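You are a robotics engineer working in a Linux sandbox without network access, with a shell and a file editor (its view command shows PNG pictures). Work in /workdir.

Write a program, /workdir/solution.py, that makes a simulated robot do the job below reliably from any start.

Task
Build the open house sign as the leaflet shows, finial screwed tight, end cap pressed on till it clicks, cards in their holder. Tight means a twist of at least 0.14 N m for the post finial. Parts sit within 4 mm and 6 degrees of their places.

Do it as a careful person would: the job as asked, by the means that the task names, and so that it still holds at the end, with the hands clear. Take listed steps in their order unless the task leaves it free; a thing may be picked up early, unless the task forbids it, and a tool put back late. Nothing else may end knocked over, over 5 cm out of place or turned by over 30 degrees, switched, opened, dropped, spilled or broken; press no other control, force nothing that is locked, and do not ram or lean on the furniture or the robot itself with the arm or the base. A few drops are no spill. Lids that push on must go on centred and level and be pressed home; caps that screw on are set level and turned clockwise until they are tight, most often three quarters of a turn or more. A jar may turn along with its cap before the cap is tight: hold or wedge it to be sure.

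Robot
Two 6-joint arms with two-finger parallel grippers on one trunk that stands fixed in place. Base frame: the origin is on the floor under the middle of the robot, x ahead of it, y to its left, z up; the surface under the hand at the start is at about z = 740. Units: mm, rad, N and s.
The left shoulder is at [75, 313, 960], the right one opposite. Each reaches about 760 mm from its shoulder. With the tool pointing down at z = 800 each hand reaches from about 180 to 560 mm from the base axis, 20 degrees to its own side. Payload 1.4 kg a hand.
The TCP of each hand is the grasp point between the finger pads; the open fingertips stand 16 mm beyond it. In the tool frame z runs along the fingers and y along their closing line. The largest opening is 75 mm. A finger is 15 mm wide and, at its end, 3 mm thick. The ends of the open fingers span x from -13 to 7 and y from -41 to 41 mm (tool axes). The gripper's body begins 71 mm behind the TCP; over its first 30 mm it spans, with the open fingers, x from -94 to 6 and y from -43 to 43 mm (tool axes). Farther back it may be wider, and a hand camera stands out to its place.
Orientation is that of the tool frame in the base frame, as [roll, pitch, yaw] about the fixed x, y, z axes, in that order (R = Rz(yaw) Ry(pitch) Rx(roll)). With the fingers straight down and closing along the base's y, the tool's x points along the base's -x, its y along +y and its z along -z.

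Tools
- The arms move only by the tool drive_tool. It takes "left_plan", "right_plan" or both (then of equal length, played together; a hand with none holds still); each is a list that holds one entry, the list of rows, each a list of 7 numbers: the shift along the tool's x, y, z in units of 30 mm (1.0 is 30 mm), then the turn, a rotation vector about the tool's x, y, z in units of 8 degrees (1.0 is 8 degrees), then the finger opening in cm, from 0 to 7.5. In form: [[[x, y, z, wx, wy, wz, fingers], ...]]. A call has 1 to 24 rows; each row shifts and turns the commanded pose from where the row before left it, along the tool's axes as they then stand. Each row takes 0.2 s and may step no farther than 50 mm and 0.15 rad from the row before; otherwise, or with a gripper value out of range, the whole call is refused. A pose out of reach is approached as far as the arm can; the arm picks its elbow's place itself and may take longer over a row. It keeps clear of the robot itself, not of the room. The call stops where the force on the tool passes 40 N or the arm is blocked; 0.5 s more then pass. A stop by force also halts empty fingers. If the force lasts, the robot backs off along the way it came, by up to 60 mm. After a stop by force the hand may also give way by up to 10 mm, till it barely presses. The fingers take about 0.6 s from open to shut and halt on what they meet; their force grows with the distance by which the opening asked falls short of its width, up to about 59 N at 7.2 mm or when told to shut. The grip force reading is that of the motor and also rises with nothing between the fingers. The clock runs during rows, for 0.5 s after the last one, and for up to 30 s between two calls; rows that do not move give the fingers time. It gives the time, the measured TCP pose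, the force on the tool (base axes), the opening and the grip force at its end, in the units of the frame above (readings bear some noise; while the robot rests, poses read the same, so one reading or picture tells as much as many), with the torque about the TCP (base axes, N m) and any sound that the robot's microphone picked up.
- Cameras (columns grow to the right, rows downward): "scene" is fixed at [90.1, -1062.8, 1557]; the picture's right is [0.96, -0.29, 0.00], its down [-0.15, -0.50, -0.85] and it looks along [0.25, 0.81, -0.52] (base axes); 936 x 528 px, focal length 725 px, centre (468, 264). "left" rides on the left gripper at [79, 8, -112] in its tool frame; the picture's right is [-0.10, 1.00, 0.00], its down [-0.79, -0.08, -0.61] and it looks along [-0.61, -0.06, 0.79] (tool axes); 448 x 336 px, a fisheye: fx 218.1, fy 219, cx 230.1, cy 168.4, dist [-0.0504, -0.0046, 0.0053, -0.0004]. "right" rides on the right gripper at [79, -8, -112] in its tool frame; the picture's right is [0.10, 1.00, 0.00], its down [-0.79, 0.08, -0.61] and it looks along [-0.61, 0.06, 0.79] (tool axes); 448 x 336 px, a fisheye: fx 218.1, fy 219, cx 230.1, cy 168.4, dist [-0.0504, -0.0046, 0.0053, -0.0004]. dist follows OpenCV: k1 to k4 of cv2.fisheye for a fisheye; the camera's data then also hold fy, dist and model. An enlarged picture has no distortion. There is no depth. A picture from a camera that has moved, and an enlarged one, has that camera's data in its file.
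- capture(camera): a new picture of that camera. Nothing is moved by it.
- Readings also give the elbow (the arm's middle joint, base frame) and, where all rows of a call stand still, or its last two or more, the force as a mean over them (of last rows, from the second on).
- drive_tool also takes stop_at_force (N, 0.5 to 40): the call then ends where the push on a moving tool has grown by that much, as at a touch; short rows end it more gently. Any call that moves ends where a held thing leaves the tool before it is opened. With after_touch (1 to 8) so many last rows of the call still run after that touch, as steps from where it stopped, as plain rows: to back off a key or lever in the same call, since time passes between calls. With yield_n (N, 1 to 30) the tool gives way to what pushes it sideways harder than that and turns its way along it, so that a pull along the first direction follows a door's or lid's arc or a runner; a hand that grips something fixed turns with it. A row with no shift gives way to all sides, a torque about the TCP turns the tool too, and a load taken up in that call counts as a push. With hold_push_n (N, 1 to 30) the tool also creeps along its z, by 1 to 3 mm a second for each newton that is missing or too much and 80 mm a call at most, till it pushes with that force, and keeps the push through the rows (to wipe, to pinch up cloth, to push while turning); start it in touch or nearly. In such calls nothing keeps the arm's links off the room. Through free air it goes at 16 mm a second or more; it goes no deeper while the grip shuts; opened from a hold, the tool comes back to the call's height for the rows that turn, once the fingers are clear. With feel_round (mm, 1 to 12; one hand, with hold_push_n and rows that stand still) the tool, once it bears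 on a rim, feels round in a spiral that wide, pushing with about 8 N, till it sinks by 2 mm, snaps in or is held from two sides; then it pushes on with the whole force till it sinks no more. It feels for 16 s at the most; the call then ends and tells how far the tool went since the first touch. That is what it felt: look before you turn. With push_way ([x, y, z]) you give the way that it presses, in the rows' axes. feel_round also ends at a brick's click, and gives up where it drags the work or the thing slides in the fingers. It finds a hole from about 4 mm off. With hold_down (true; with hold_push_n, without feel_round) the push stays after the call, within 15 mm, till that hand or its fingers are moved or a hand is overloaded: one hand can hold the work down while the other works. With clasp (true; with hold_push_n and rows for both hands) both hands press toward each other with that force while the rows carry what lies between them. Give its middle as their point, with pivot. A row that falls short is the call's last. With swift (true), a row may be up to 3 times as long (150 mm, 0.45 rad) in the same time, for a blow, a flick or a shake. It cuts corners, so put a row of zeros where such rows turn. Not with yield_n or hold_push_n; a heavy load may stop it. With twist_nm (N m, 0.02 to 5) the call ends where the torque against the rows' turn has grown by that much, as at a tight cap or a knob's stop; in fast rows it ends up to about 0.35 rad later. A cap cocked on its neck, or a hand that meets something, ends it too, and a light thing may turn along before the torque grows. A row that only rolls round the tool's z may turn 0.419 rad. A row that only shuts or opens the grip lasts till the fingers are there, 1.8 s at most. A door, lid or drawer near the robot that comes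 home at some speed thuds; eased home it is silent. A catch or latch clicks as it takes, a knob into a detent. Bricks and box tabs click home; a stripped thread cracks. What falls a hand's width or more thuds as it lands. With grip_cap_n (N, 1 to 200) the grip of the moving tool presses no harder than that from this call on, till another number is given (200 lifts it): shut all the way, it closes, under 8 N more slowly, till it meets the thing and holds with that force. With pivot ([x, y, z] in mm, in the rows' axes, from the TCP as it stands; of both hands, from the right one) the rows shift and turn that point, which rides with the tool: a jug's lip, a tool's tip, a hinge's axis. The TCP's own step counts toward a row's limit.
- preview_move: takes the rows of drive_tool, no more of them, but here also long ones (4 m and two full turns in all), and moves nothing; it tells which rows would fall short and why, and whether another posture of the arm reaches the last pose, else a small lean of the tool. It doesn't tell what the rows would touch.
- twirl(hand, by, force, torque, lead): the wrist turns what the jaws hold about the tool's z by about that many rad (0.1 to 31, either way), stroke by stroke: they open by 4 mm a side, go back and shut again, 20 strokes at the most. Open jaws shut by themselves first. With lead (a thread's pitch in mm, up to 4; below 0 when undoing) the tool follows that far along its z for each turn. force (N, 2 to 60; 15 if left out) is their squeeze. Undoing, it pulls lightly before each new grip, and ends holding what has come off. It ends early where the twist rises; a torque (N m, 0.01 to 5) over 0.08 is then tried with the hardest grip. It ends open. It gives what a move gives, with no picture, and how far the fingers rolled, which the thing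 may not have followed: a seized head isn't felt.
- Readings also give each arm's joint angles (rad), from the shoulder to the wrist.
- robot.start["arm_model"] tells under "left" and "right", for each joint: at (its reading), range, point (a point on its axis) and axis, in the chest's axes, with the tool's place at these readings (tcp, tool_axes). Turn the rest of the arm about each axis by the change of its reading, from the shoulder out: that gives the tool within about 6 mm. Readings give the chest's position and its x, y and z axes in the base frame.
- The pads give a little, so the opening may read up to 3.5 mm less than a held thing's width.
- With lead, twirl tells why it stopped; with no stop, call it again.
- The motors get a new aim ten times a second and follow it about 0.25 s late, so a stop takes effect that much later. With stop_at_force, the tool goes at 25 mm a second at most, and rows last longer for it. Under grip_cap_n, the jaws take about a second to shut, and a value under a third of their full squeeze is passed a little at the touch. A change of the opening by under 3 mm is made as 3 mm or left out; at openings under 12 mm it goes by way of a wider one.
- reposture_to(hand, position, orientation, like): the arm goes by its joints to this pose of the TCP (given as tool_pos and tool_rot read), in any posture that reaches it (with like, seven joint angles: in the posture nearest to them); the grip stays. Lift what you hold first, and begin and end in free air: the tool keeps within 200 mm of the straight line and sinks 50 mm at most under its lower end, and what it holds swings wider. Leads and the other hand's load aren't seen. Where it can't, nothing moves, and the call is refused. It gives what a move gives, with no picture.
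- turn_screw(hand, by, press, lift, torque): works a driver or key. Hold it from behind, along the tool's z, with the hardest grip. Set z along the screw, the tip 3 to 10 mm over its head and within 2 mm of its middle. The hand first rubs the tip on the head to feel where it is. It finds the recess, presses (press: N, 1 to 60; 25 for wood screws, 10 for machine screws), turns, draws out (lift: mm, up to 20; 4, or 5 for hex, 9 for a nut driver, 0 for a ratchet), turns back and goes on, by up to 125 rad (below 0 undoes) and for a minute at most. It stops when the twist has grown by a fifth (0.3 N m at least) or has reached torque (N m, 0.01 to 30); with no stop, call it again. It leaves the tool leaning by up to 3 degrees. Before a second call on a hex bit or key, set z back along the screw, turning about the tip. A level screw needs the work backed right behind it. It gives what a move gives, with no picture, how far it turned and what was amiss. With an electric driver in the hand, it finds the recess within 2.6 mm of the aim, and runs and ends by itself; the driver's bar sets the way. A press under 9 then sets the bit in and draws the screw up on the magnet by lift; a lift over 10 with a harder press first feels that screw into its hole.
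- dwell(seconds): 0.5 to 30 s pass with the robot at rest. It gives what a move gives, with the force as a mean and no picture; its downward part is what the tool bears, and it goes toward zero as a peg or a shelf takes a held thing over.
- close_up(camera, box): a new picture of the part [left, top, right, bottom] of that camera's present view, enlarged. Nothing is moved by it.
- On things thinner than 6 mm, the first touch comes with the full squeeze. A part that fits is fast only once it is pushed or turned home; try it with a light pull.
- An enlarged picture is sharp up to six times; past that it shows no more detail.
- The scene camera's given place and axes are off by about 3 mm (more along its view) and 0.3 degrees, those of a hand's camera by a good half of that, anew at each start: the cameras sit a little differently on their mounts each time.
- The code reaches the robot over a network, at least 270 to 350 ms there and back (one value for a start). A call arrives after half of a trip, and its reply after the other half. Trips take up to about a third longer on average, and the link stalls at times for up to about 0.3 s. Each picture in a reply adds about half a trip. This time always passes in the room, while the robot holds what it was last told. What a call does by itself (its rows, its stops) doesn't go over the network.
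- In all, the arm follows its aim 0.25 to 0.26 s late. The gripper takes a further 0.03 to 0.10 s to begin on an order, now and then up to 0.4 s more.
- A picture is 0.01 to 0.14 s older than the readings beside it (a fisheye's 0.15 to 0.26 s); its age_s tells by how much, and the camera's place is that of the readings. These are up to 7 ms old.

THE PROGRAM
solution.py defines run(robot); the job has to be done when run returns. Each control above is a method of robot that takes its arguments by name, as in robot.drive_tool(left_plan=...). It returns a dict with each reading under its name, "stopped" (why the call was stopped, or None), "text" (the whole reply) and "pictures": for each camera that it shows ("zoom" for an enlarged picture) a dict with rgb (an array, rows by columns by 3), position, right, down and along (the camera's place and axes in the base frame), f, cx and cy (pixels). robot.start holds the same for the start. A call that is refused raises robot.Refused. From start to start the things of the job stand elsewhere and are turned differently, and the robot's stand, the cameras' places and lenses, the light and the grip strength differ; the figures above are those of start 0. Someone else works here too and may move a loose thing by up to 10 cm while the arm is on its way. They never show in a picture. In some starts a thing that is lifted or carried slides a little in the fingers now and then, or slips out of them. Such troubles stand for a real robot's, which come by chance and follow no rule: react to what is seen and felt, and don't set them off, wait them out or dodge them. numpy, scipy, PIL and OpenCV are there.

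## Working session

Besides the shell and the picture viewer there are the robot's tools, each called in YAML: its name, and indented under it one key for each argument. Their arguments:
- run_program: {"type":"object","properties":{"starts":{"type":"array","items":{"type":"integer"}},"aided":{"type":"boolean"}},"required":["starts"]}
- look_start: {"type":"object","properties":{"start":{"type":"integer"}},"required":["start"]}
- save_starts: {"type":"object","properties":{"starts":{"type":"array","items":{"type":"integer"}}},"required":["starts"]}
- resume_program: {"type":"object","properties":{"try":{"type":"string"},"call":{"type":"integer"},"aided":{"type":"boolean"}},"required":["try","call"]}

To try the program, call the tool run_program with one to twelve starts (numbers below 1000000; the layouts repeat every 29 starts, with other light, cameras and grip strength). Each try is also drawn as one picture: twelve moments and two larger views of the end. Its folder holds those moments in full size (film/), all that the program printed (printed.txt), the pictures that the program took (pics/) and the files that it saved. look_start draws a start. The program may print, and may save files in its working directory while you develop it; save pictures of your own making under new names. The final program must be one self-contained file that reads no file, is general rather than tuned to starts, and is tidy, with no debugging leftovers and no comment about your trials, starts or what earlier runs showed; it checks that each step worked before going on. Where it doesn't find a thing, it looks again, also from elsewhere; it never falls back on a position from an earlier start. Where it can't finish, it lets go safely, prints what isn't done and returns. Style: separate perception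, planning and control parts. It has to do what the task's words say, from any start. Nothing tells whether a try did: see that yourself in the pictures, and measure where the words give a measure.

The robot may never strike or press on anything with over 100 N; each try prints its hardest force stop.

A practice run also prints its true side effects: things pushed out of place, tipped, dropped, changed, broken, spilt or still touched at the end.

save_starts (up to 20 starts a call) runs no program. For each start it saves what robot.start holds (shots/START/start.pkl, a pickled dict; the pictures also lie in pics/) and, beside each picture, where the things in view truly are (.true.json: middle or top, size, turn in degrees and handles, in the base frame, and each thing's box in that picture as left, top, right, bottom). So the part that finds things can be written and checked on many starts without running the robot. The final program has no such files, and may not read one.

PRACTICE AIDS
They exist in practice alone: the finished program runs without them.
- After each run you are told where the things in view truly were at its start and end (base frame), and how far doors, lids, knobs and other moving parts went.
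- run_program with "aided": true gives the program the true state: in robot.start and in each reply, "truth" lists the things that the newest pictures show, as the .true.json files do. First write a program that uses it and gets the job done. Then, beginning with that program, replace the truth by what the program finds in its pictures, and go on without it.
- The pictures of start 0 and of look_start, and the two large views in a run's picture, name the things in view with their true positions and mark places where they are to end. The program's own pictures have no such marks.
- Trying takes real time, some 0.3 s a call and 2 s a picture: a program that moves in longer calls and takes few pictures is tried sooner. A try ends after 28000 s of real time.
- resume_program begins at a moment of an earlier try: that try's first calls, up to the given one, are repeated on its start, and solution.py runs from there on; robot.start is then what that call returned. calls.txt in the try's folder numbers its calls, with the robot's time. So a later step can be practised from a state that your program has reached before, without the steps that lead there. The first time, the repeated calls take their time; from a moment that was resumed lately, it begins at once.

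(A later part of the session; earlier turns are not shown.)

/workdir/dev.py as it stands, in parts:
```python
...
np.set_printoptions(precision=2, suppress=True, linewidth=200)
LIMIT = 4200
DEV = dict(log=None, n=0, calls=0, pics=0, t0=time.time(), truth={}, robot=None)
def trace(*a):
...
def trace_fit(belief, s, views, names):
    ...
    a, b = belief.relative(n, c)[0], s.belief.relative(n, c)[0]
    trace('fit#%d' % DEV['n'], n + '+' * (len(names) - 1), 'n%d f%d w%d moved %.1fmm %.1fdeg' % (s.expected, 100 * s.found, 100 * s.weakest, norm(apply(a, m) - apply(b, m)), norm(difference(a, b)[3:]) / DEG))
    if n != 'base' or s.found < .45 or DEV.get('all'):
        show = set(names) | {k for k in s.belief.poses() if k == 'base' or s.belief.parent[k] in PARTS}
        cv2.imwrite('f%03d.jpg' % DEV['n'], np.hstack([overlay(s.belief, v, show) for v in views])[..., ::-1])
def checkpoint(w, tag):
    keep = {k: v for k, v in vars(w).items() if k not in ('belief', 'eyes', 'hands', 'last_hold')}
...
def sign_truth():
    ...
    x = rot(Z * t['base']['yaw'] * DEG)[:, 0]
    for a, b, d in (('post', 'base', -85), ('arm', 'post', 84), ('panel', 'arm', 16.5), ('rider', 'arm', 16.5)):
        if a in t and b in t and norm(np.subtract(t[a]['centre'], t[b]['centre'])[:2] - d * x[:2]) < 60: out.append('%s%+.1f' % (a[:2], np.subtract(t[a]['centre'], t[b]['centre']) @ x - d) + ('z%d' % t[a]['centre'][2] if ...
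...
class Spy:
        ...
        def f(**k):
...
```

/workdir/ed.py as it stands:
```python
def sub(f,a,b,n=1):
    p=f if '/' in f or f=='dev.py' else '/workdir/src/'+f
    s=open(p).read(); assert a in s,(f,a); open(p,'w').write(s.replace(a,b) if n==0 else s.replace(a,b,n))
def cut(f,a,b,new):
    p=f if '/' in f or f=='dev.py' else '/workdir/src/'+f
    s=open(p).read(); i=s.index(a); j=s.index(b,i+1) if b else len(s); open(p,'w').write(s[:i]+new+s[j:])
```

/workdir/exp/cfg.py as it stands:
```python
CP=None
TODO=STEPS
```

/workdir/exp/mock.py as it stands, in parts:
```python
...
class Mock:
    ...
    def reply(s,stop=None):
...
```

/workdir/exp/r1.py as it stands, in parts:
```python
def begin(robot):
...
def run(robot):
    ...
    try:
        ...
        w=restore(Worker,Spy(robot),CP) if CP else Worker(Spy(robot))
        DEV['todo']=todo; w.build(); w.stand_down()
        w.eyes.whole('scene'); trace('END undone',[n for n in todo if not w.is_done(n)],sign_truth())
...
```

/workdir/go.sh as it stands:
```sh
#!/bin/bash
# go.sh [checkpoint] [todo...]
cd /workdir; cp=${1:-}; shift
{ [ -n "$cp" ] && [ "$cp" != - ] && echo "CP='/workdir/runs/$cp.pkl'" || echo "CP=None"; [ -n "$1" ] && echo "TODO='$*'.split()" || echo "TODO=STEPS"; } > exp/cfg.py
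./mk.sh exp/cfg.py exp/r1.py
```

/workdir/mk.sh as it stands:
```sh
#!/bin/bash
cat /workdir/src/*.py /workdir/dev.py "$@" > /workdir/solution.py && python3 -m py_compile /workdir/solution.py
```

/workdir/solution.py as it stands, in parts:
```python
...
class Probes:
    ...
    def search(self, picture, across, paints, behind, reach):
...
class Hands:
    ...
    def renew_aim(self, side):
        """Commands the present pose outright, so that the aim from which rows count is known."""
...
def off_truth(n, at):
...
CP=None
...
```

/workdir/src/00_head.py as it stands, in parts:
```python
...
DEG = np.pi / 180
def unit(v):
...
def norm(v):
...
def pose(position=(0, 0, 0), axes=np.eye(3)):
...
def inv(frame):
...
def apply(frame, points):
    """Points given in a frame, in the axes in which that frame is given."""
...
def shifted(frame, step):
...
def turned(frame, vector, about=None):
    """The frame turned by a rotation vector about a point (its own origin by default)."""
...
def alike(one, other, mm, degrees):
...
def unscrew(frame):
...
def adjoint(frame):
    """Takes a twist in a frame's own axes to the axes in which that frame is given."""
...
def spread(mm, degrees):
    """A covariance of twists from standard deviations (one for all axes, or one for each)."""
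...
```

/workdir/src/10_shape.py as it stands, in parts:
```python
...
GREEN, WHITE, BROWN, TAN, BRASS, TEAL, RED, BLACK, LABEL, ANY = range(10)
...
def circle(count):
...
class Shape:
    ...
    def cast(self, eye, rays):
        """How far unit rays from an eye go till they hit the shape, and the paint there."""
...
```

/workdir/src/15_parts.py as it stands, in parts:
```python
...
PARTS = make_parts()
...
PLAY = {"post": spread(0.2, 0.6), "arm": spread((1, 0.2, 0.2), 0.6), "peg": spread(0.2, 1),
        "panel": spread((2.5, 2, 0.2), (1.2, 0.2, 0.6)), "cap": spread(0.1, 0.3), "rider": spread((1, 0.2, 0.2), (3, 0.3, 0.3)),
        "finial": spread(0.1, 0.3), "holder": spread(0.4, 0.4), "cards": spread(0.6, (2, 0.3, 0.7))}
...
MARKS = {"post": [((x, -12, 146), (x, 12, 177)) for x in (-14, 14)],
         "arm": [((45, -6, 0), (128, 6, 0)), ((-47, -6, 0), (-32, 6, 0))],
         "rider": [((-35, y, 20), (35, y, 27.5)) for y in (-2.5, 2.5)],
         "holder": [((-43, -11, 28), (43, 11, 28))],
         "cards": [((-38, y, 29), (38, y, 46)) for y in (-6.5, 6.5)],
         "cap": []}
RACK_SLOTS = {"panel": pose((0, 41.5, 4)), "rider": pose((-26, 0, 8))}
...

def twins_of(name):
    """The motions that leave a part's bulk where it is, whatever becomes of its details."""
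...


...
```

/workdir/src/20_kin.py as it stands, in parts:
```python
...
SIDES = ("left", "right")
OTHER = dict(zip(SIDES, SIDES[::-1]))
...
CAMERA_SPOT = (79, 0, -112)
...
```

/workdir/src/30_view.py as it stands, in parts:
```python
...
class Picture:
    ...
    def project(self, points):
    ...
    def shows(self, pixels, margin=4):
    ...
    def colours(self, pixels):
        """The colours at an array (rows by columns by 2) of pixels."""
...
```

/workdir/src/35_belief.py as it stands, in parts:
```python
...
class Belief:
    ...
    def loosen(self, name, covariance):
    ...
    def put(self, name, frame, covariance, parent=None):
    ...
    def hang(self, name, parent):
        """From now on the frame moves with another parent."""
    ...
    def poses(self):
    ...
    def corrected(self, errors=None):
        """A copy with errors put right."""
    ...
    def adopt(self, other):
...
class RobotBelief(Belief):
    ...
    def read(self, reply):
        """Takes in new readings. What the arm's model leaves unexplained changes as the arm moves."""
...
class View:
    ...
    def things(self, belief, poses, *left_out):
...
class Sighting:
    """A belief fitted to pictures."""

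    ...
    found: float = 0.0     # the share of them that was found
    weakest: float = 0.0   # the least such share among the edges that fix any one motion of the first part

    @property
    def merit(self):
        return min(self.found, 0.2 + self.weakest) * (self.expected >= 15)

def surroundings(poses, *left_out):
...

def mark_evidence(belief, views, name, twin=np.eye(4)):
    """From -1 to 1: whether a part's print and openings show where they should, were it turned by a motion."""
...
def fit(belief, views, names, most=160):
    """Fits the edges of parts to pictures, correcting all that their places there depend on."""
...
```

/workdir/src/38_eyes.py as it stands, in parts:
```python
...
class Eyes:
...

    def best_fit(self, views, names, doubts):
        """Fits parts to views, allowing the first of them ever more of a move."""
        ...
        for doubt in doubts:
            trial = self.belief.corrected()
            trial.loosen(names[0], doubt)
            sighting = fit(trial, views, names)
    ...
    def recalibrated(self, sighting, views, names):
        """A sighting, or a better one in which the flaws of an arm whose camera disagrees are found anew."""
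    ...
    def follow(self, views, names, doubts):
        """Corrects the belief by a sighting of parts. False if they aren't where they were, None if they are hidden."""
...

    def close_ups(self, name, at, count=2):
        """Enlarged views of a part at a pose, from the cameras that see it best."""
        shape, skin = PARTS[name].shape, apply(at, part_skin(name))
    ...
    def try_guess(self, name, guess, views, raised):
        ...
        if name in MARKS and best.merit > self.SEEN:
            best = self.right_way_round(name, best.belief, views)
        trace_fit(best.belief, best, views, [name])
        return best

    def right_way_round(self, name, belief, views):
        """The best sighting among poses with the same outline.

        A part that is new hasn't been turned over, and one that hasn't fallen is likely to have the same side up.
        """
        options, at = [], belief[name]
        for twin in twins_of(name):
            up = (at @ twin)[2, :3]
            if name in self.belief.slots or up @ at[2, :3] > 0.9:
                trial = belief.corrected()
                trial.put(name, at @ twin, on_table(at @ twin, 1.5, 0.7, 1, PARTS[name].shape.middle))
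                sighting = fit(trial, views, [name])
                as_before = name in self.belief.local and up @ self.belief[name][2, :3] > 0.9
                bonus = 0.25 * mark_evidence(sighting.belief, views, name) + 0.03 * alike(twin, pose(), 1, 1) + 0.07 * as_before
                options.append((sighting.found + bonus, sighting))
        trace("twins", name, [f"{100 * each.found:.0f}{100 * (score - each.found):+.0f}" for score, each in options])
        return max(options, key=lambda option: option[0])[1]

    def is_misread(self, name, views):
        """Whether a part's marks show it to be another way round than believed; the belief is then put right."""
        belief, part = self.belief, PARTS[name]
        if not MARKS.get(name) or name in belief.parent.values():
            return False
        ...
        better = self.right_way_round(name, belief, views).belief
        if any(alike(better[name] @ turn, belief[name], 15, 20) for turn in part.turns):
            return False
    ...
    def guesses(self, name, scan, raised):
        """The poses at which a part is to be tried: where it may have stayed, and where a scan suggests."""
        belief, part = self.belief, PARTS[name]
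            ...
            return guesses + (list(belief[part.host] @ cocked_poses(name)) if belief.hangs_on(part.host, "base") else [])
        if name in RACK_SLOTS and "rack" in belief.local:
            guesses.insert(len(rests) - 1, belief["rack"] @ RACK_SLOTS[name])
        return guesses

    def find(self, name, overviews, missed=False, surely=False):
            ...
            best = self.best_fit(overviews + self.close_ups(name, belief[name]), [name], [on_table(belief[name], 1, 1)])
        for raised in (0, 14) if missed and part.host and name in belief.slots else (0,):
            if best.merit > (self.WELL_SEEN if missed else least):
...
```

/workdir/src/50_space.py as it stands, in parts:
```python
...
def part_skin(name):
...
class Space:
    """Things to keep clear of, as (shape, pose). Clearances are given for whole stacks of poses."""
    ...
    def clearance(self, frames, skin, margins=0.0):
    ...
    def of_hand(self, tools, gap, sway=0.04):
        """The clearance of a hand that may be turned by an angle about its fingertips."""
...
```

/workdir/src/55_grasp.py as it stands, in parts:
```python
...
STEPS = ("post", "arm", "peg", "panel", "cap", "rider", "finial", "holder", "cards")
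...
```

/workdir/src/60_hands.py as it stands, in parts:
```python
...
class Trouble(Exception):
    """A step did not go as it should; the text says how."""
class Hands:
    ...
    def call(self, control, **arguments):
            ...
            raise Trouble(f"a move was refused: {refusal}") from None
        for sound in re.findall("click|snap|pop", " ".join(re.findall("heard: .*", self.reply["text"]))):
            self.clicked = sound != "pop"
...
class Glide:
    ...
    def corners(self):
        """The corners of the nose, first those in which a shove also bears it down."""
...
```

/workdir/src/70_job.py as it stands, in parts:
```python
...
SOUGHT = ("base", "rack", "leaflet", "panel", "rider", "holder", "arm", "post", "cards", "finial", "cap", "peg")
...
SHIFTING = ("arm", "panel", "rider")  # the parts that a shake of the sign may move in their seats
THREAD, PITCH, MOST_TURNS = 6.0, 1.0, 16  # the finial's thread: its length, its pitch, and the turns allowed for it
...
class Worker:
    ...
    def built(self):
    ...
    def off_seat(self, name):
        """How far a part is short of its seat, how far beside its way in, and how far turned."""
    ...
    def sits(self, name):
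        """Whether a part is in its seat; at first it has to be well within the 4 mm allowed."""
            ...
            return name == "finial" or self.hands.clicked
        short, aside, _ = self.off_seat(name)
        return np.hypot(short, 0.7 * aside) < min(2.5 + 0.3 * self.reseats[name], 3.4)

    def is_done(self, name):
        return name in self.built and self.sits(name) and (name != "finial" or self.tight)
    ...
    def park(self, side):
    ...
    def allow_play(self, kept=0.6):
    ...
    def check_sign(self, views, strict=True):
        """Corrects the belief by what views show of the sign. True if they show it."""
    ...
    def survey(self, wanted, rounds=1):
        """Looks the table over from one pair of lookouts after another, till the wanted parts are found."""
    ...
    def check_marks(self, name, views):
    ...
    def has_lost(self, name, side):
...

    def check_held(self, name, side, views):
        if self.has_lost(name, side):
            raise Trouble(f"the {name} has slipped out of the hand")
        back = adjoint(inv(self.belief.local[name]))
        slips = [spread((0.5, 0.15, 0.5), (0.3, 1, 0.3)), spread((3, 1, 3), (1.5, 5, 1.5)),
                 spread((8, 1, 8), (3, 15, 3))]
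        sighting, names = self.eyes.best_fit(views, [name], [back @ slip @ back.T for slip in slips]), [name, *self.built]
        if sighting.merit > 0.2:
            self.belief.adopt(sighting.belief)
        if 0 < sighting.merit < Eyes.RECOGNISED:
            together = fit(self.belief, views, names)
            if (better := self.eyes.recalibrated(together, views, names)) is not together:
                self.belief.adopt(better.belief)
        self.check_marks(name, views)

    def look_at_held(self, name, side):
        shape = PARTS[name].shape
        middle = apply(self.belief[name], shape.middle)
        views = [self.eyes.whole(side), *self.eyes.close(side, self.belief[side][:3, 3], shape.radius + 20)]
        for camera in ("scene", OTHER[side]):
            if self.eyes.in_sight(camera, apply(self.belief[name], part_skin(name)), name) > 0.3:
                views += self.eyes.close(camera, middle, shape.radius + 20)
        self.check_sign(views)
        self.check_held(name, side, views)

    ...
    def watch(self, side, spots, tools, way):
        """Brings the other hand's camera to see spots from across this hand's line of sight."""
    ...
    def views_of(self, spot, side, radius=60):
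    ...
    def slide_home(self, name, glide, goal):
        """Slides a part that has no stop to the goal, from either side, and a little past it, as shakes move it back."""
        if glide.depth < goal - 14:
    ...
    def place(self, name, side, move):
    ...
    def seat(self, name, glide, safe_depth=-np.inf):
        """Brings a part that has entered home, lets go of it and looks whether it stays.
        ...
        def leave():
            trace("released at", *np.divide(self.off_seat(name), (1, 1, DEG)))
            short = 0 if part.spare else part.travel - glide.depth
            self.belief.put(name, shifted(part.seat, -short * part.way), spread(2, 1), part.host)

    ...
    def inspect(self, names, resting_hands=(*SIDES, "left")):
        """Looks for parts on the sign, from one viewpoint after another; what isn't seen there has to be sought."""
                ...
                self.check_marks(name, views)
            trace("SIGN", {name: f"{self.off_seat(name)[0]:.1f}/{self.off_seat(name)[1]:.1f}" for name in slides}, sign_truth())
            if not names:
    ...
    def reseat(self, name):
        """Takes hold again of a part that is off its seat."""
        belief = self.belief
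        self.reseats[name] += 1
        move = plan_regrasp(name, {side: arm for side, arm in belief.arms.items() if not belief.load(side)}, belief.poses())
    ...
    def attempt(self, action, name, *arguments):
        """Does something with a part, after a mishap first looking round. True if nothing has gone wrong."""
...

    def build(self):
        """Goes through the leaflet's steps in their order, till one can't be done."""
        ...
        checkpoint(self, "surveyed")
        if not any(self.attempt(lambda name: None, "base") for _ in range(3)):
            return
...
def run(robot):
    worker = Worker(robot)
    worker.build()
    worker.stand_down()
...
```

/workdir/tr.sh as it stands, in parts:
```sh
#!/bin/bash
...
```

```bash
cd /workdir && cp -r src old/src_047 && cat > /tmp/e1.py <<'E'
from ed import *
# colour share
sub('35_belief.py','''    weakest: float = 0.0   # the least such share among the edges that fix any one motion of the first part
''','''    weakest: float = 0.0   # the least such share among the edges that fix any one motion of the first part
    painted: float = 1.0   # the share of that part's surface that has its colour, where this was looked at
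''')
sub('35_belief.py','min(self.found, 0.2 + self.weakest)','min(self.found, 0.2 + self.weakest, 0.2 + self.painted)')
sub('35_belief.py','def mark_evidence(','''def paint_share(belief, views, name):
    """The share of a part's visible surface whose colour no other paint explains much better than its own."""
    part, votes = PARTS[name], []
    for view in views:
        frame, picture = inv(belief[view.camera]) @ belief[name], view.picture
        rays = unit(apply(frame, part.shape.middle + 0.8 * (part_skin(name) - part.shape.middle)))
        far, paints = cast([(part.shape, frame)], rays)
        free = (far < cast(view.things(belief, belief.poses(), name), rays)[0]) & (paints == part.paint)
        if (free := free & picture.shows(picture.project(rays))).any():
            likeness = picture.likeness(picture.colours(picture.project(rays[free, None])), np.arange(ANY))
            votes += list(likeness[:, part.paint] > 0.75 * likeness.max(1))
    return np.mean(votes or 1)


def mark_evidence(''')
cut('38_eyes.py','    def close_ups(','    def close_ups(' if 0 else '        """Enlarged views of a part','''    def near_pinch(self, name, at, views, slips):
        """The best sighting of a held part near a pose in the hand; slips are (mm, degrees) between the pads."""
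        trial, back = self.belief.corrected(), adjoint(inv(at))
        trial.local[name] = at
        doubts = [spread((mm, min(mm / 3, 1), mm), np.minimum(degrees * np.array([0.3, 1, 0.3]), (3, 90, 3))) for mm, degrees in slips]
        return self.best_fit(views, [name], [back @ doubt @ back.T for doubt in doubts], trial)

    def search_hand(self, name, views):
        """The best sighting of a held part that may have slid and turned far between the pads."""
        trial, side, body, guesses = self.belief.corrected(), self.belief.parent[name], Space([(PARTS[name].shape, pose())]), []
        pads = corners((-8, -0.4 * trial.gap[side], -12), (4, 0.4 * trial.gap[side], 12))
        for x, z, degrees in itertools.product(range(-28, 29, 14), range(-28, 29, 14), range(-90, 91, 15)):
            at = trial.local[name] = shifted(turned(self.belief.local[name], degrees * DEG * Y, (0, 0, 0)), np.array([x, 0, z]))
            if body.clearance(inv(at)[None], pads)[0] < 4 and body.of_hand(inv(at)[None], trial.gap[side] + 6)[0] > -6:
                guesses.append((paint_share(trial, views, name) - np.hypot(x, z) / 200 - abs(degrees) / 400, at))
        best = Sighting(trial)
        for _, at in sorted(guesses, key=lambda guess: -guess[0])[:24]:
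            best = max(best, self.near_pinch(name, at, views, [(6, 7)]), key=lambda each: each.merit)
            if best.merit > self.RECOGNISED:
                break
        return best

    def close_ups(self, name, at, count=2):
''')
sub('38_eyes.py','''    def best_fit(self, views, names, doubts):''','''    def best_fit(self, views, names, doubts, belief=None):''')
sub('38_eyes.py','''            trial = self.belief.corrected()
            trial.loosen(names[0], doubt)''','''            trial = (belief or self.belief).corrected()
            trial.loosen(names[0], doubt)''')
sub('38_eyes.py','''            best = self.right_way_round(name, best.belief, views)
        trace_fit(best.belief, best, views, [name])
        return best
''','''            best = self.right_way_round(name, best.belief, views)
        if part.host and best.merit:
            best.painted = paint_share(best.belief, views, name)
        trace_fit(best.belief, best, views, [name])
        return best

    def try_slot(self, name):
        """The best sighting of a part in its slot of the rack, where it may also stick cocked."""
        trial, slot = self.belief.corrected(), RACK_SLOTS[name]
        views, best = self.close_ups(name, trial["rack"] @ slot), Sighting(trial)
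        for degrees in (0, -7, 7, -14, 14):
            at = turned(slot, degrees * DEG * Y, apply(slot, np.sign(degrees) * PARTS[name].shape.high[0] * X))
            trial.put(name, at, spread((1.5, 0.5, 2), (3, 3, 0.7)) if degrees else spread((1, 0.5, 0.5), (2, 0.5, 0.5)), "rack")
            sighting = fit(fit(trial, views, ["rack", name]).belief, views, [name])
            sighting.painted = paint_share(sighting.belief, views, name)
            trace_fit(trial, sighting, views, [name])
            if sighting.merit > best.merit + 0.04:
                best = sighting
            if best.merit > self.WELL_SEEN:
                break
        return best
''')
sub('38_eyes.py','''        if name in RACK_SLOTS and "rack" in belief.local:
            guesses.insert(len(rests) - 1, belief["rack"] @ RACK_SLOTS[name])
''','')
sub('38_eyes.py','"""The poses at which a part is to be tried: where it may have stayed, and where a scan suggests."""','"""The poses at which a scan suggests that a part be tried."""')
sub('38_eyes.py','''        for raised in (0, 14) if''','''        if name in RACK_SLOTS and "rack" in belief.local and best.merit <= self.WELL_SEEN:
            best = max(best, self.try_slot(name), key=lambda each: each.merit)
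        for raised in (0, 14) if''')
# held parts
cut('70_job.py','    def check_held(','    def look_at_held(','''    def check_held(self, name, side, views):
        """Corrects the pose of a part in a hand, and makes sure that it is still about as it was taken."""
        if self.has_lost(name, side):
            raise Trouble(f"the {name} has slipped out of the hand")
        held, names = self.belief.local[name], [name, *self.built]
        sighting = self.eyes.near_pinch(name, held, views, [(0.5, 1), (3, 5), (8, 15)])
        if sighting.merit < Eyes.SEEN and sighting.expected > 40:
            slid = self.eyes.search_hand(name, views)
            trace("SEARCHED", name, sighting.merit, slid.merit, unscrew(slid.belief.local[name] @ inv(held)) / (1, 1, 1, DEG, DEG, DEG))
            if slid.merit > max(sighting.merit + 0.1, Eyes.SEEN) and slid.expected > sighting.expected / 3:
                sighting = slid
        if sighting.merit > 0.25:
            self.belief.adopt(sighting.belief)
        if 0 < sighting.merit < Eyes.RECOGNISED:
            together = fit(self.belief, views, names)
            if (better := self.eyes.recalibrated(together, views, names)) is not together:
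                self.belief.adopt(better.belief)
            elif sighting.merit <= 0.25 and sighting.expected > 80:
                raise Trouble(f"the {name} isn't seen in the hand as it was taken")
        if not is_same_place(name, self.belief.local[name], held, 10, 14):
            raise Trouble(f"the {name} has slid in the hand")
        self.check_marks(name, views)

''')
sub('15_parts.py','def twins_of(','''def is_same_place(name, one, other, mm, degrees):
    """Whether two poses of a part are alike at its middle, but for turns that leave it the same."""
    middle = pose(PARTS[name].shape.middle)
    return any(alike(one @ turn @ middle, other @ middle, mm, degrees) for turn in PARTS[name].turns)


def twins_of(''')
sub('38_eyes.py','''        belief, part = self.belief, PARTS[name]
        if not MARKS''','''        belief = self.belief
        if not MARKS''')
sub('38_eyes.py','if any(alike(better[name] @ turn, belief[name], 15, 20) for turn in part.turns):','if is_same_place(name, better[name], belief[name], 15, 20):')
# seats
sub('70_job.py','''        short, aside, _ = self.off_seat(name)
        return np.hypot(short, 0.7 * aside) <''','''        short, aside, _ = self.off_seat(name)
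        if name != "panel":  # all others have a stop
            short = max(short, 0)
        return np.hypot(short, 0.7 * aside) <''')
sub('70_job.py','''            short = 0 if part.spare else part.travel - glide.depth
            self.belief.put(name, shifted(part.seat, -short * part.way), spread(2, 1), part.host)''','''            snapped = name == "cap" and self.hands.clicked
            short = 0 if part.spare or snapped else part.travel - glide.depth
            self.belief.put(name, shifted(part.seat, -short * part.way), PLAY[name] if snapped else spread(2, 1), part.host)''')
sub('70_job.py','''to the goal, from either side, and a little past it, as shakes move it back."""''','''to the goal, from either side."""')
sub('70_job.py','miss = goal + 0.7 - self','miss = goal - self')
cut('70_job.py','    def inspect(','    def reseat(','''    def inspect(self, names, resting_hands=(*SIDES, "left")):
        """Looks for parts on the sign, from one viewpoint after another, and gives the last views.

        What isn't seen there has to be sought, unless it carries other parts.
        """
        self.allow_play()
        for side in resting_hands:
            middles = np.array([apply(self.belief[name], PARTS[name].shape.middle) for name in names])
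            if side:
                self.watch(side, (middles[:, None] + 20 * (circle(5) + Z)).reshape(-1, 3), [self.belief[side]], Z)
            views = self.views_of(middles.mean(0), "left", np.clip(max(PARTS[name].shape.radius for name in names), 60, 110))
            self.check_sign(views)
            slides = {name: np.abs(PARTS[name].way @ PARTS[name].seat[:3, :3]) * PARTS[name].travel / 12 for name in names}
            names = [name for name in names if not self.eyes.follow(views, [name], [PLAY[name], spread(4 + slides[name], 3)])]
            trace("SIGN", {name: f"{self.off_seat(name)[0]:.1f}/{self.off_seat(name)[1]:.1f}" for name in slides}, sign_truth())
            if not names:
                break
        for name in names[::-1]:
            if name not in self.belief.parent.values():
                self.belief.hang(name, None)
                raise Trouble(f"the {name} isn't seen on the sign")
        return views

    def review(self, *more):
        """Looks at the parts that may have shifted, and at more; at all of them if something was heard to fall."""
        wanted, self.hands.thudded = STEPS if self.hands.thudded else SHIFTING + more, False
        for group in NEIGHBOURS:
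            if names := [name for name in group if name in self.built and name in wanted]:
                self.inspect(names)

''')
sub('70_job.py','''        self.inspect([name], (None, glide.side, OTHER[glide.side]))''','''        self.check_marks(name, self.inspect([name], (None, glide.side, OTHER[glide.side])))''')
sub('70_job.py','THREAD, PITCH,','NEIGHBOURS = (("post", "peg", "finial"), ("holder", "cards"), ("arm", "panel", "cap", "rider"))  # those seen at one look\nTHREAD, PITCH,')
sub('70_job.py','''        if name not in ("arm", "panel", "holder"):
            self.review()''','''        if name not in ("arm", "panel", "holder"):
            self.review(*{"finial": ("peg", "finial"), "cards": STEPS}.get(name, ()))''')
sub('70_job.py','It breaks off if the strokes shake the panel out of its place.','It breaks off if something falls, or if the strokes shake the panel out of its place.')
sub('70_job.py','withstood, panel_sat = 0, self.sits("panel")','withstood, panel_sat, hands.thudded = 0, self.sits("panel"), False')
sub('70_job.py','if panel_sat and not withstood and abs(self.off_seat("panel")[0]) > 3:','if hands.thudded or panel_sat and not withstood and abs(self.off_seat("panel")[0]) > 3:')
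sub('70_job.py','dict.fromkeys(self.built[1:], 3)','dict.fromkeys(STEPS[:STEPS.index(name)], 3)')
sub('70_job.py','self.belief[name], 7, 3):','self.belief[name], 15, 6):')
sub('60_hands.py','''and not to come off since
''','''and not to come off since
        self.thudded = False  # something has been heard to fall
''')
sub('60_hands.py','''        for sound in re.findall("click|snap|pop", " ".join(re.findall("heard: .*", self.reply["text"]))):
            self.clicked = sound != "pop"
''','''        heard = " ".join(re.findall("heard: .*", self.reply["text"]))
        for sound in re.findall("click|snap|pop", heard):
            self.clicked = sound != "pop"
        self.thudded |= "thud" in heard
''')
sub('55_grasp.py','''        if back[2] > 0.9:  # the hand's own camera should look down into the mouth
            sights = (tools @ (*CAMERA_SPOT, 1))[..., :3] - apply(seats[0], self.part.noses[0])
            costs += 8 * np.maximum(0.35 - unit(sights)[..., 2], 0)
''','''        nose, eyes = apply(seats[0], self.part.noses[0]), (tools @ (*CAMERA_SPOT, 1))[..., :3]
        if back[2] > 0.9:  # the hand's own camera should look down into the mouth
            costs += 8 * np.maximum(0.35 - unit(eyes - nose)[..., 2], 0)
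            costs += 4 * is_hidden(nose + (self.part.travel + 8) * back, eyes, surroundings(self.poses, self.name))
''')
sub('55_grasp.py','tools, apply(seats[0], self.part.noses[0]), back)','tools, nose, back)')
sub('50_space.py','def viewpoints(','''def is_hidden(spot, eyes, things):
    far = cast([(shape, shifted(frame, -spot)) for shape, frame in things], unit(eyes - spot).reshape(-1, 3))[0]
    return far.reshape(eyes.shape[:-1]) < norm(eyes - spot)


def viewpoints(''')
sub('50_space.py','''    seen = np.mean([cast([(shape, shifted(frame, -spot)) for shape, frame in hiding], unit(eyes - spot))[0] > distances
                    for spot in spots], 0)''','''    seen = np.mean([~is_hidden(spot, eyes, hiding) for spot in spots], 0)''')
# dev
sub('dev.py','LIMIT = 4200','LIMIT = 5400')
sub('dev.py',"'n%d f%d w%d moved %.1fmm %.1fdeg' % (s.expected, 100 * s.found, 100 * s.weakest,","'n%d f%d w%d%s moved %.1fmm %.1fdeg' % (s.expected, 100 * s.found, 100 * s.weakest, ' p%d' % (100 * s.painted) * (s.painted is not Sighting.painted),")
sub('dev.py',"    if n != 'base' or s.found < .45 or DEV.get('all'):","    caller = [f.name for f in traceback.extract_stack()]\n    if 'near_pinch' in caller and 'search_hand' not in caller and (s.merit < .36 and DEV['n'] < 500 or DEV['n'] % 23 == 0): keep_case(belief, views, n)\n    if (n != 'base' or s.found < .45) and ('search_hand' not in caller or s.merit > .36) and DEV['n'] < 900:")
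sub('dev.py',"def checkpoint(w, tag):","""def keep_case(belief, views, n):
    b = dict(vars(belief)); b['arms'] = {s: a.flaws for s, a in b['arms'].items()}
    pickle.dump((n, b, [(v.camera, {**vars(v.picture), 'rgb': cv2.imencode('.jpg', v.picture.rgb.astype('u1'), [1, 97])[1]}) for v in views]), open('case_%d.pkl' % DEV['n'], 'wb'))
def checkpoint(w, tag):""")
sub('dev.py',"('panel', 'arm', 16.5)","('panel', 'arm', 15.2)")
sub('dev.py',"('arm', 'post', 84)","('arm', 'post', 85)")
E
PYTHONPATH=/workdir python3 /tmp/e1.py && ./go.sh - && F=1 W=200 H=14 ./tr.sh 047_start45 'MOVE|TROUBLE|WHERE|TEXT|LAG' | cut -d' ' -f1,3-;  F=1 W=200 H=400 ./tr.sh 047_start19 'MOVE|TROUBLE|WHERE|TEXT|LAG' | cut -d' ' -f1,3- | grep -v "torque grew" | grep -B3 -A3 -m2 "limit"
```

```text
  File "/tmp/e1.py", line 199
    for spot in spots], 0)''','''    seen = np.mean([~is_hidden(spot, eyes, hiding) for spot in spots], 0)''')
                                                                                                          ^
SyntaxError: unterminated triple-quoted string literal (detected at line 209)
```

```bash
cd /workdir && python3 - <<'E'
s=open('/tmp/e1.py').read()
s=s.replace("""from either side.\"\"\"')""","""from either side.\"\"\"''')""")
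open('/tmp/e1.py','w').write(s)
E
PYTHONPATH=/workdir python3 /tmp/e1.py && ./go.sh - && for s in 45 19; do F=1 W=170 H=2000 ./tr.sh 047_start$s 'MOVE|WHERE|TEXT|LAG|press|steer|gap|edge' | cut -d' ' -f1,3- | grep -v "torque grew" | grep -B5 -A2 -m1 "limit"; echo; done; F=1 W=100 H=24 ./tr.sh 047_start45 'MOVE|TROUBLE' | cut -d' ' -f2-
```

```text
490s MOVE holder shove None inf 2.0 staging
490s TROUBLE no way is found to bring the holder to its place
553s MOVE holder shove None inf 2.0 staging
553s TROUBLE no way is found to bring the holder to its place
578s MOVE post take left 6.3 
603s MOVE post place left 1.5 
694s MOVE arm take right 5.2 
714s MOVE arm place right 2.1 
801s TROUBLE a move was stopped: stopped in row 6 (right hand): the force on the tool passed its
879s MOVE arm hand over right 8.3 
937s MOVE arm place left 0.5 
1123s MOVE holder shove None inf 2.0 staging
1123s TROUBLE no way is found to bring the holder to its place
1169s MOVE holder shove None inf 2.0 staging
1169s TROUBLE no way is found to bring the holder to its place
1289s MOVE peg take left 5.3 
1312s MOVE peg place left 2.5 
1398s MOVE panel take left 13.2 
1421s MOVE panel hand over left 12.7 
1469s MOVE panel place right 5.2 
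1668s MOVE cap take right 7.1 
1686s MOVE cap place right 1.9 
1841s MOVE panel reseat right 3.0 -3.0 0 0.7
1900s MOVE rider take left 13.0 Traceback (most recent call last):
  File "/tmp/e1.py", line 192, in <module>
    sub('50_space.py','def viewpoints(','''def is_hidden(spot, eyes, things):
    ~~~^^^^^^^^^^^^^^^^^^^^^^^^^^^^^^^^^^^^^^^^^^^^^^^^^^^^^^^^^^^^^^^^^^^^^^
        far = cast([(shape, shifted(frame, -spot)) for shape, frame in things], unit(eyes - spot).reshape(-1, 3))[0]
        ^^^^^^^^^^^^^^^^^^^^^^^^^^^^^^^^^^^^^^^^^^^^^^^^^^^^^^^^^^^^^^^^^^^^^^^^^^^^^^^^^^^^^^^^^^^^^^^^^^^^^^^^^^^^
    ...<2 lines>...
    
    
    def viewpoints(''')
    ^^^^^^^^^^^^^^^^^^^
  File "/workdir/ed.py", line 3, in sub
    s=open(p).read(); assert a in s,(f,a); open(p,'w').write(s.replace(a,b) if n==0 else s.replace(a,b,n))
                             ^^^^^^
AssertionError: ('50_space.py', 'def viewpoints(')
```

```bash
cd /workdir && cp old/src_047/*.py src/ && sed -i "s/'50_space.py'/'52_path.py'/" /tmp/e1.py && PYTHONPATH=/workdir python3 /tmp/e1.py && ./go.sh - && for s in 45 19; do F=1 W=210 H=2000 ./tr.sh 047_start$s 'MOVE|WHERE|TEXT|LAG|press|steer|gap|edge|seen' | cut -d' ' -f1,3- | grep -v "torque grew" | grep -B6 -A2 -m1 "passed its"; echo; done
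```

```text
193 edge [0 -8. -11.] -> 5.2 [0.7 0 -0.9]
194 press 8.2 2.5 1.0 -> 11.7 [1.1 0 1.5] [0.9 0.4 -0.2] [7.5, -1.4, 0.7]
197 seen 11.2 [0.1 0 1.7] [2.1 -1.8 -0.4]
198 press 24.5 2.5 0 -> 18.2 [-1.4 0 0.1] [0.2 -0.8 0.8] [6.5, -10.4, 2.4]
201 seen 11.2 [-1.2 0 0.5] [1.0 -1.4 0.1]
202 press 23.2 3.5 1 -> 21.6 [-0.4 0 -1.5] [0.3 -1.9 1.5] [3.4, -6.7, 0.9]
203 TEXT drive_tool stops so far: 1, the hardest at 46 N | stopped in row 6 (right hand): the force on the tool passed its limit at 46 N (the readings are from after the stop); the commanded pose is now th
204 TEXT reposture_to stops so far: 1, the hardest at 46 N
204 WHERE install make_move place seat push_home press_to drive
```

```bash
cd /workdir && cat mocks.sh ms.sh && (timeout 560 ./mocks.sh 28 4 18 9 2>&1 | cut -c1-420 | tail -20)
```

```text
#!/bin/bash
# mocks.sh layouts...   (uses a private copy of the build)
cd /workdir; mkdir -p /tmp/mk; { cat src/*.py dev.py; echo "CP=None;TODO=STEPS;ATTEMPTS=${AT:-2}"; cat exp/r1.py; } > /tmp/mk/solution.py
printf '%s\n' "$@" | OMP_NUM_THREADS=1 OPENBLAS_NUM_THREADS=1 SOL=/tmp/mk xargs -P2 -I{} sh -c "python3 exp/mock.py {} $PARTS > /tmp/mk/{}.log 2>&1"
#!/bin/bash
# ms.sh prefix: one line per try with its troubles
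for d in $(ls -dv /workdir/runs/$1*); do echo "${d##*/} $(tail -1 $d/trace.txt | cut -d' ' -f2) $(grep -c PLACED $d/trace.txt) $(grep -E 'END|TROUBLE' $d/trace.txt | cut -d' ' -f3- | sed -E 's/TROUBLE (the )?//; s/no way is found to bring the (.*) to its place/NOWAY \1/; s/a move was stopped.*(left the tool).*/DROP/; s/a move was stopped.*(limit).*/FORCE/' | uniq -c | sed -E 's/^ *1 //; s/^ *//' | tr '\n' '|' | cut -c1-${W:-230})"; done
```

```bash
cd /workdir && for k in 28 4 18 9; do tail -3 /tmp/mk/$k.log | cut -c1-500; done; cat src/00_head.py | head -30; grep -n "trace\|checkpoint\|DEV" src/*.py | grep -v "^\S*\s*\(trace\|trace_fit\|checkpoint\)(" | cut -c1-140
```

```text
"""Builds the open house sign: post, arm, peg, panel, end cap, rider, finial, holder, cards.

The file has five parts: geometry, models, perception, planning and control, followed by the
steps of the job. Lengths are in mm, angles in rad, forces in N; poses are 4 x 4 matrices.
"""
import contextlib
import copy
import functools
import itertools
import re
from dataclasses import dataclass, replace

import cv2
import numpy as np
from scipy import ndimage
from scipy.sparse.csgraph import dijkstra
from scipy.spatial import ConvexHull
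from scipy.spatial.transform import Rotation

# ======================================================================================
# Geometry
# ======================================================================================

X, Y, Z = np.eye(3)
DEG = np.pi / 180


def unit(v):
    v = np.asarray(v, float)
    return v / np.maximum(np.linalg.norm(v, axis=-1, keepdims=True), 1e-12)
src/60_hands.py:98:        if norm(lag[:3]) > 7 or norm(lag[3:]) > 3 * DEG: trace("LAG", lag / (1, 1, 1, DEG, DEG, DEG), self.belief.q[side]
src/70_job.py:777:            if name not in DEV.get("todo", STEPS) or self.is_done(name): continue
```

```bash
cd /workdir && tail -12 exp/mock.py | cut -c1-200; ./ms.sh mock; for d in runs/mock*; do grep MOVE $d/trace.txt | awk '{printf "%s %s%s %s; ", substr($4,1,3), substr($5,1,2), substr($6=="over"||$6=="down"?$7:$6,1,1), int($6=="over"||$6=="down"?$8:$7)}'; echo; done
```

```text
    else: oracle(m)
    S.TODO=a or STEPS; S.CP=None
    if os.environ.get('EV'): exec(os.environ['EV'])
    oi=Trouble.__init__; oc=Worker.__init__; W=[]
    def ci(w,r): oc(w,r); W.append(w)
    def ti(t,*a):
        oi(t,*a); W.append(0)
        if len(W)<4: pickle.dump((W[0].belief,W[0].built,S.DEV.get('fp')),open(f'tb{len(W)-1}.pkl','wb'))
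    fp=S.find_path
    def fp2(*a): S.DEV['fp']=a; return fp(*a)
    Worker.__init__=ci; Trouble.__init__=ti; S.find_path=fp2
    S.run(m)
mock0   
mock1   
mock2   
mock3   
mock4 90s 9 END undone [] true |
mock5   
mock6   
mock7   
mock8   
mock9 138s 9 END undone [] true |
mock10   
mock11   
mock12   
mock13   
mock14   
mock15 80s 7 END undone [] true |
mock16 118s 7 END undone [] true |
mock17   
mock18 148s 9 END undone [] true |
mock20   
mock21   
mock22   
mock23   
mock24   
mock25   
mock26   
mock27   
mock28 81s 9 END undone [] true |







pos tal 2; pos pll 0; arm tar 3; arm plr 1; peg tal 3; peg pll 1; pan tal 10; pan hal 10; pan plr 3; cap tar 4; cap plr 1; rid tal 15; rid sel 13; rid tal 3; rid pll 1; fin tar 12; fin ser 10; fin tal 3; fin pll 1; 
hol tar 50; hol ser 13; pos tal 6; pos pll 1; arm tar 5; arm plr 2; peg tal 4; peg pll 1; pan tal 10; pan hal 9; pan plr 0; cap tar 4; cap plr 1; rid tal 13; rid hal 9; rid plr 1; fin tar 6; fin plr 2; 

pos tar 5; pos plr 0; arm tar 9; arm plr 1; peg tal 8; peg pll 4; pan tar 7; pan plr 4; cap tar 5; cap plr 1; rid tar 7; rid plr 1; fin tar 18; fin ser 10; fin tar 3; fin plr 0; hol tar 12; hol ser 10; hol tal 4; hol pll 1; car tar 10; car har 9; car pll 0; 









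pos tar 4; pos plr 0; arm tar 2; arm plr 0; peg tal 2; peg pll 0; pan tal 10; pan hal 10; pan plr 1; cap tar 6; cap plr 1; rid tal 11; rid pll 6; fin tar 4; fin plr 0; hol tar 15; hol ser 14; hol tal 8; hol pll 5; car tal 14; car sel 14; car tal 8; car pll 6; 

pos tar 4; pos plr 0; arm tar 2; arm plr 0; peg tar 15; peg ser 13; peg tal 2; peg pll 0; pan tal 11; pan hal 10; pan plr 1; cap tar 6; cap plr 1; rid tal 10; rid pll 6; fin tal 4; fin pll 0; hol tal 12; hol pll 5; car tal 16; car sel 14; car tal 8; car pll 6; 




cap tar 21; cap ser 12; hol tal 46; hol sel 12; pos tar 10; pos har 8; pos pll 0; arm tal 10; arm hal 7; arm plr 0; peg tal 9; peg pll 5; pan tal 11; pan hal 10; pan plr 1; cap tar 4; cap plr 1; rid tal 15; rid hal 10; rid plr 2; fin tar 8; fin plr 3; hol tal 4; hol pll 1; car tal 6; car pll 3; tail: cannot open '/workdir/runs/mock0/trace.txt' for reading: No such file or directory
grep: /workdir/runs/mock0/trace.txt: No such file or directory
grep: /workdir/runs/mock0/trace.txt: No such file or directory
tail: cannot open '/workdir/runs/mock1/trace.txt' for reading: No such file or directory
grep: /workdir/runs/mock1/trace.txt: No such file or directory
grep: /workdir/runs/mock1/trace.txt: No such file or directory
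tail: cannot open '/workdir/runs/mock2/trace.txt' for reading: No such file or directory
grep: /workdir/runs/mock2/trace.txt: No such file or directory
grep: /workdir/runs/mock2/trace.txt: No such file or directory
tail: cannot open '/workdir/runs/mock3/trace.txt' for reading: No such file or directory
grep: /workdir/runs/mock3/trace.txt: No such file or directory
grep: /workdir/runs/mock3/trace.txt: No such file or directory
tail: cannot open '/workdir/runs/mock5/trace.txt' for reading: No such file or directory
grep: /workdir/runs/mock5/trace.txt: No such file or directory
grep: /workdir/runs/mock5/trace.txt: No such file or directory
tail: cannot open '/workdir/runs/mock6/trace.txt' for reading: No such file or directory
grep: /workdir/runs/mock6/trace.txt: No such file or directory
grep: /workdir/runs/mock6/trace.txt: No such file or directory
tail: cannot open '/workdir/runs/mock7/trace.txt' for reading: No such file or directory
grep: /workdir/runs/mock7/trace.txt: No such file or directory
grep: /workdir/runs/mock7/trace.txt: No such file or directory
tail: cannot open '/workdir/runs/mock8/trace.txt' for reading: No such file or directory
grep: /workdir/runs/mock8/trace.txt: No such file or directory
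grep: /workdir/runs/mock8/trace.txt: No such file or directory
tail: cannot open '/workdir/runs/mock10/trace.txt' for reading: No such file or directory
grep: /workdir/runs/mock10/trace.txt: No such file or directory
grep: /workdir/runs/mock10/trace.txt: No such file or directory
tail: cannot open '/workdir/runs/mock11/trace.txt' for reading: No such file or directory
grep: /workdir/runs/mock11/trace.txt: No such file or directory
grep: /workdir/runs/mock11/trace.txt: No such file or directory
tail: cannot open '/workdir/runs/mock12/trace.txt' for reading: No such file or directory
grep: /workdir/runs/mock12/trace.txt: No such file or directory
grep: /workdir/runs/mock12/trace.txt: No such file or directory
tail: cannot open '/workdir/runs/mock13/trace.txt' for reading: No such file or directory
grep: /workdir/runs/mock13/trace.txt: No such file or directory
grep: /workdir/runs/mock13/trace.txt: No such file or directory
tail: cannot open '/workdir/runs/mock14/trace.txt' for reading: No such file or directory
grep: /workdir/runs/mock14/trace.txt: No such file or directory
grep: /workdir/runs/mock14/trace.txt: No such file or directory
tail: cannot open '/workdir/runs/mock17/trace.txt' for reading: No such file or directory
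grep: /workdir/runs/mock17/trace.txt: No such file or directory
grep: /workdir/runs/mock17/trace.txt: No such file or directory
tail: cannot open '/workdir/runs/mock20/trace.txt' for reading: No such file or directory
grep: /workdir/runs/mock20/trace.txt: No such file or directory
grep: /workdir/runs/mock20/trace.txt: No such file or directory
tail: cannot open '/workdir/runs/mock21/trace.txt' for reading: No such file or directory
grep: /workdir/runs/mock21/trace.txt: No such file or directory
grep: /workdir/runs/mock21/trace.txt: No such file or directory
tail: cannot open '/workdir/runs/mock22/trace.txt' for reading: No such file or directory
grep: /workdir/runs/mock22/trace.txt: No such file or directory
grep: /workdir/runs/mock22/trace.txt: No such file or directory
tail: cannot open '/workdir/runs/mock23/trace.txt' for reading: No such file or directory
grep: /workdir/runs/mock23/trace.txt: No such file or directory
grep: /workdir/runs/mock23/trace.txt: No such file or directory
tail: cannot open '/workdir/runs/mock24/trace.txt' for reading: No such file or directory
grep: /workdir/runs/mock24/trace.txt: No such file or directory
grep: /workdir/runs/mock24/trace.txt: No such file or directory
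tail: cannot open '/workdir/runs/mock25/trace.txt' for reading: No such file or directory
grep: /workdir/runs/mock25/trace.txt: No such file or directory
grep: /workdir/runs/mock25/trace.txt: No such file or directory
tail: cannot open '/workdir/runs/mock26/trace.txt' for reading: No such file or directory
grep: /workdir/runs/mock26/trace.txt: No such file or directory
grep: /workdir/runs/mock26/trace.txt: No such file or directory
tail: cannot open '/workdir/runs/mock27/trace.txt' for reading: No such file or directory
grep: /workdir/runs/mock27/trace.txt: No such file or directory
grep: /workdir/runs/mock27/trace.txt: No such file or directory
grep: runs/mock0/trace.txt: No such file or directory
grep: runs/mock1/trace.txt: No such file or directory
grep: runs/mock10/trace.txt: No such file or directory
grep: runs/mock11/trace.txt: No such file or directory
grep: runs/mock12/trace.txt: No such file or directory
grep: runs/mock13/trace.txt: No such file or directory
grep: runs/mock14/trace.txt: No such file or directory
grep: runs/mock17/trace.txt: No such file or directory
grep: runs/mock2/trace.txt: No such file or directory
grep: runs/mock20/trace.txt: No such file or directory
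grep: runs/mock21/trace.txt: No such file or directory
grep: runs/mock22/trace.txt: No such file or directory
grep: runs/mock23/trace.txt: No such file or directory
grep: runs/mock24/trace.txt: No such file or directory
grep: runs/mock25/trace.txt: No such file or directory
grep: runs/mock26/trace.txt: No such file or directory
grep: runs/mock27/trace.txt: No such file or directory
grep: runs/mock3/trace.txt: No such file or directory
grep: runs/mock5/trace.txt: No such file or directory
grep: runs/mock6/trace.txt: No such file or directory
grep: runs/mock7/trace.txt: No such file or directory
grep: runs/mock8/trace.txt: No such file or directory
```

```bash
cd /workdir && rm -rf runs/mock* && sed -i 's/costs += 4 \* is_hidden/costs += 6 * is_hidden/' src/55_grasp.py && cat > final.py <<'E'
"""Builds the final solution.py from src/, without the development lines."""
import glob,re,ast,sys
s=''.join(open(f).read().rstrip('\n')+'\n\n\n' for f in sorted(glob.glob('/workdir/src/*.py'))).rstrip('\n')+'\n'
s=''.join(l for l in s.splitlines(True) if not re.search(r'^\s*(trace|trace_fit|checkpoint)\(|: trace\(|DEV\.',l))
ast.parse(s)
assert not re.search(r'trace|checkpoint|truth|DEV',s)
open(sys.argv[1] if len(sys.argv)>1 else '/workdir/solution.py','w').write(s)
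print(len(s.splitlines()),'lines; longest',max(map(len,s.splitlines())))
E
PYTHONPATH=/workdir python3 - <<'E'
from ed import *
cut('70_job.py','    def build(self):','        if not any(self.attempt(lambda name: None','''    def begin(self):
        """Takes the hands out of the way and finds the parts."""
        with contextlib.suppress(Trouble):
            for side in SIDES:
                self.hands.renew_aim(side)
            for side in SIDES:
                self.park(side)
            self.survey(SOUGHT, 3)
        trace("SURVEYED", [n + off_truth(n, T)[3:] for n, T in self.belief.poses().items()])
        checkpoint(self, "surveyed")

    def build(self):
        """Goes through the leaflet's steps in their order, till one can't be done."""
''')
sub('70_job.py','    worker.build()','    worker.begin()\n    worker.build()')
sub('/workdir/exp/r1.py',"DEV['todo']=todo; w.build()","DEV['todo']=todo; CP or w.begin(); w.build()")
E
python3 final.py /tmp/final.py; ./go.sh -; du -sh runs/* | sort -h | tail -3; rm -f runs/047_start*/f*.jpg; du -sh .
```

```text
3171 lines; longest 140
69M	runs/047_start28
77M	runs/047_start16
103M	runs/047_start7
372M	.
```

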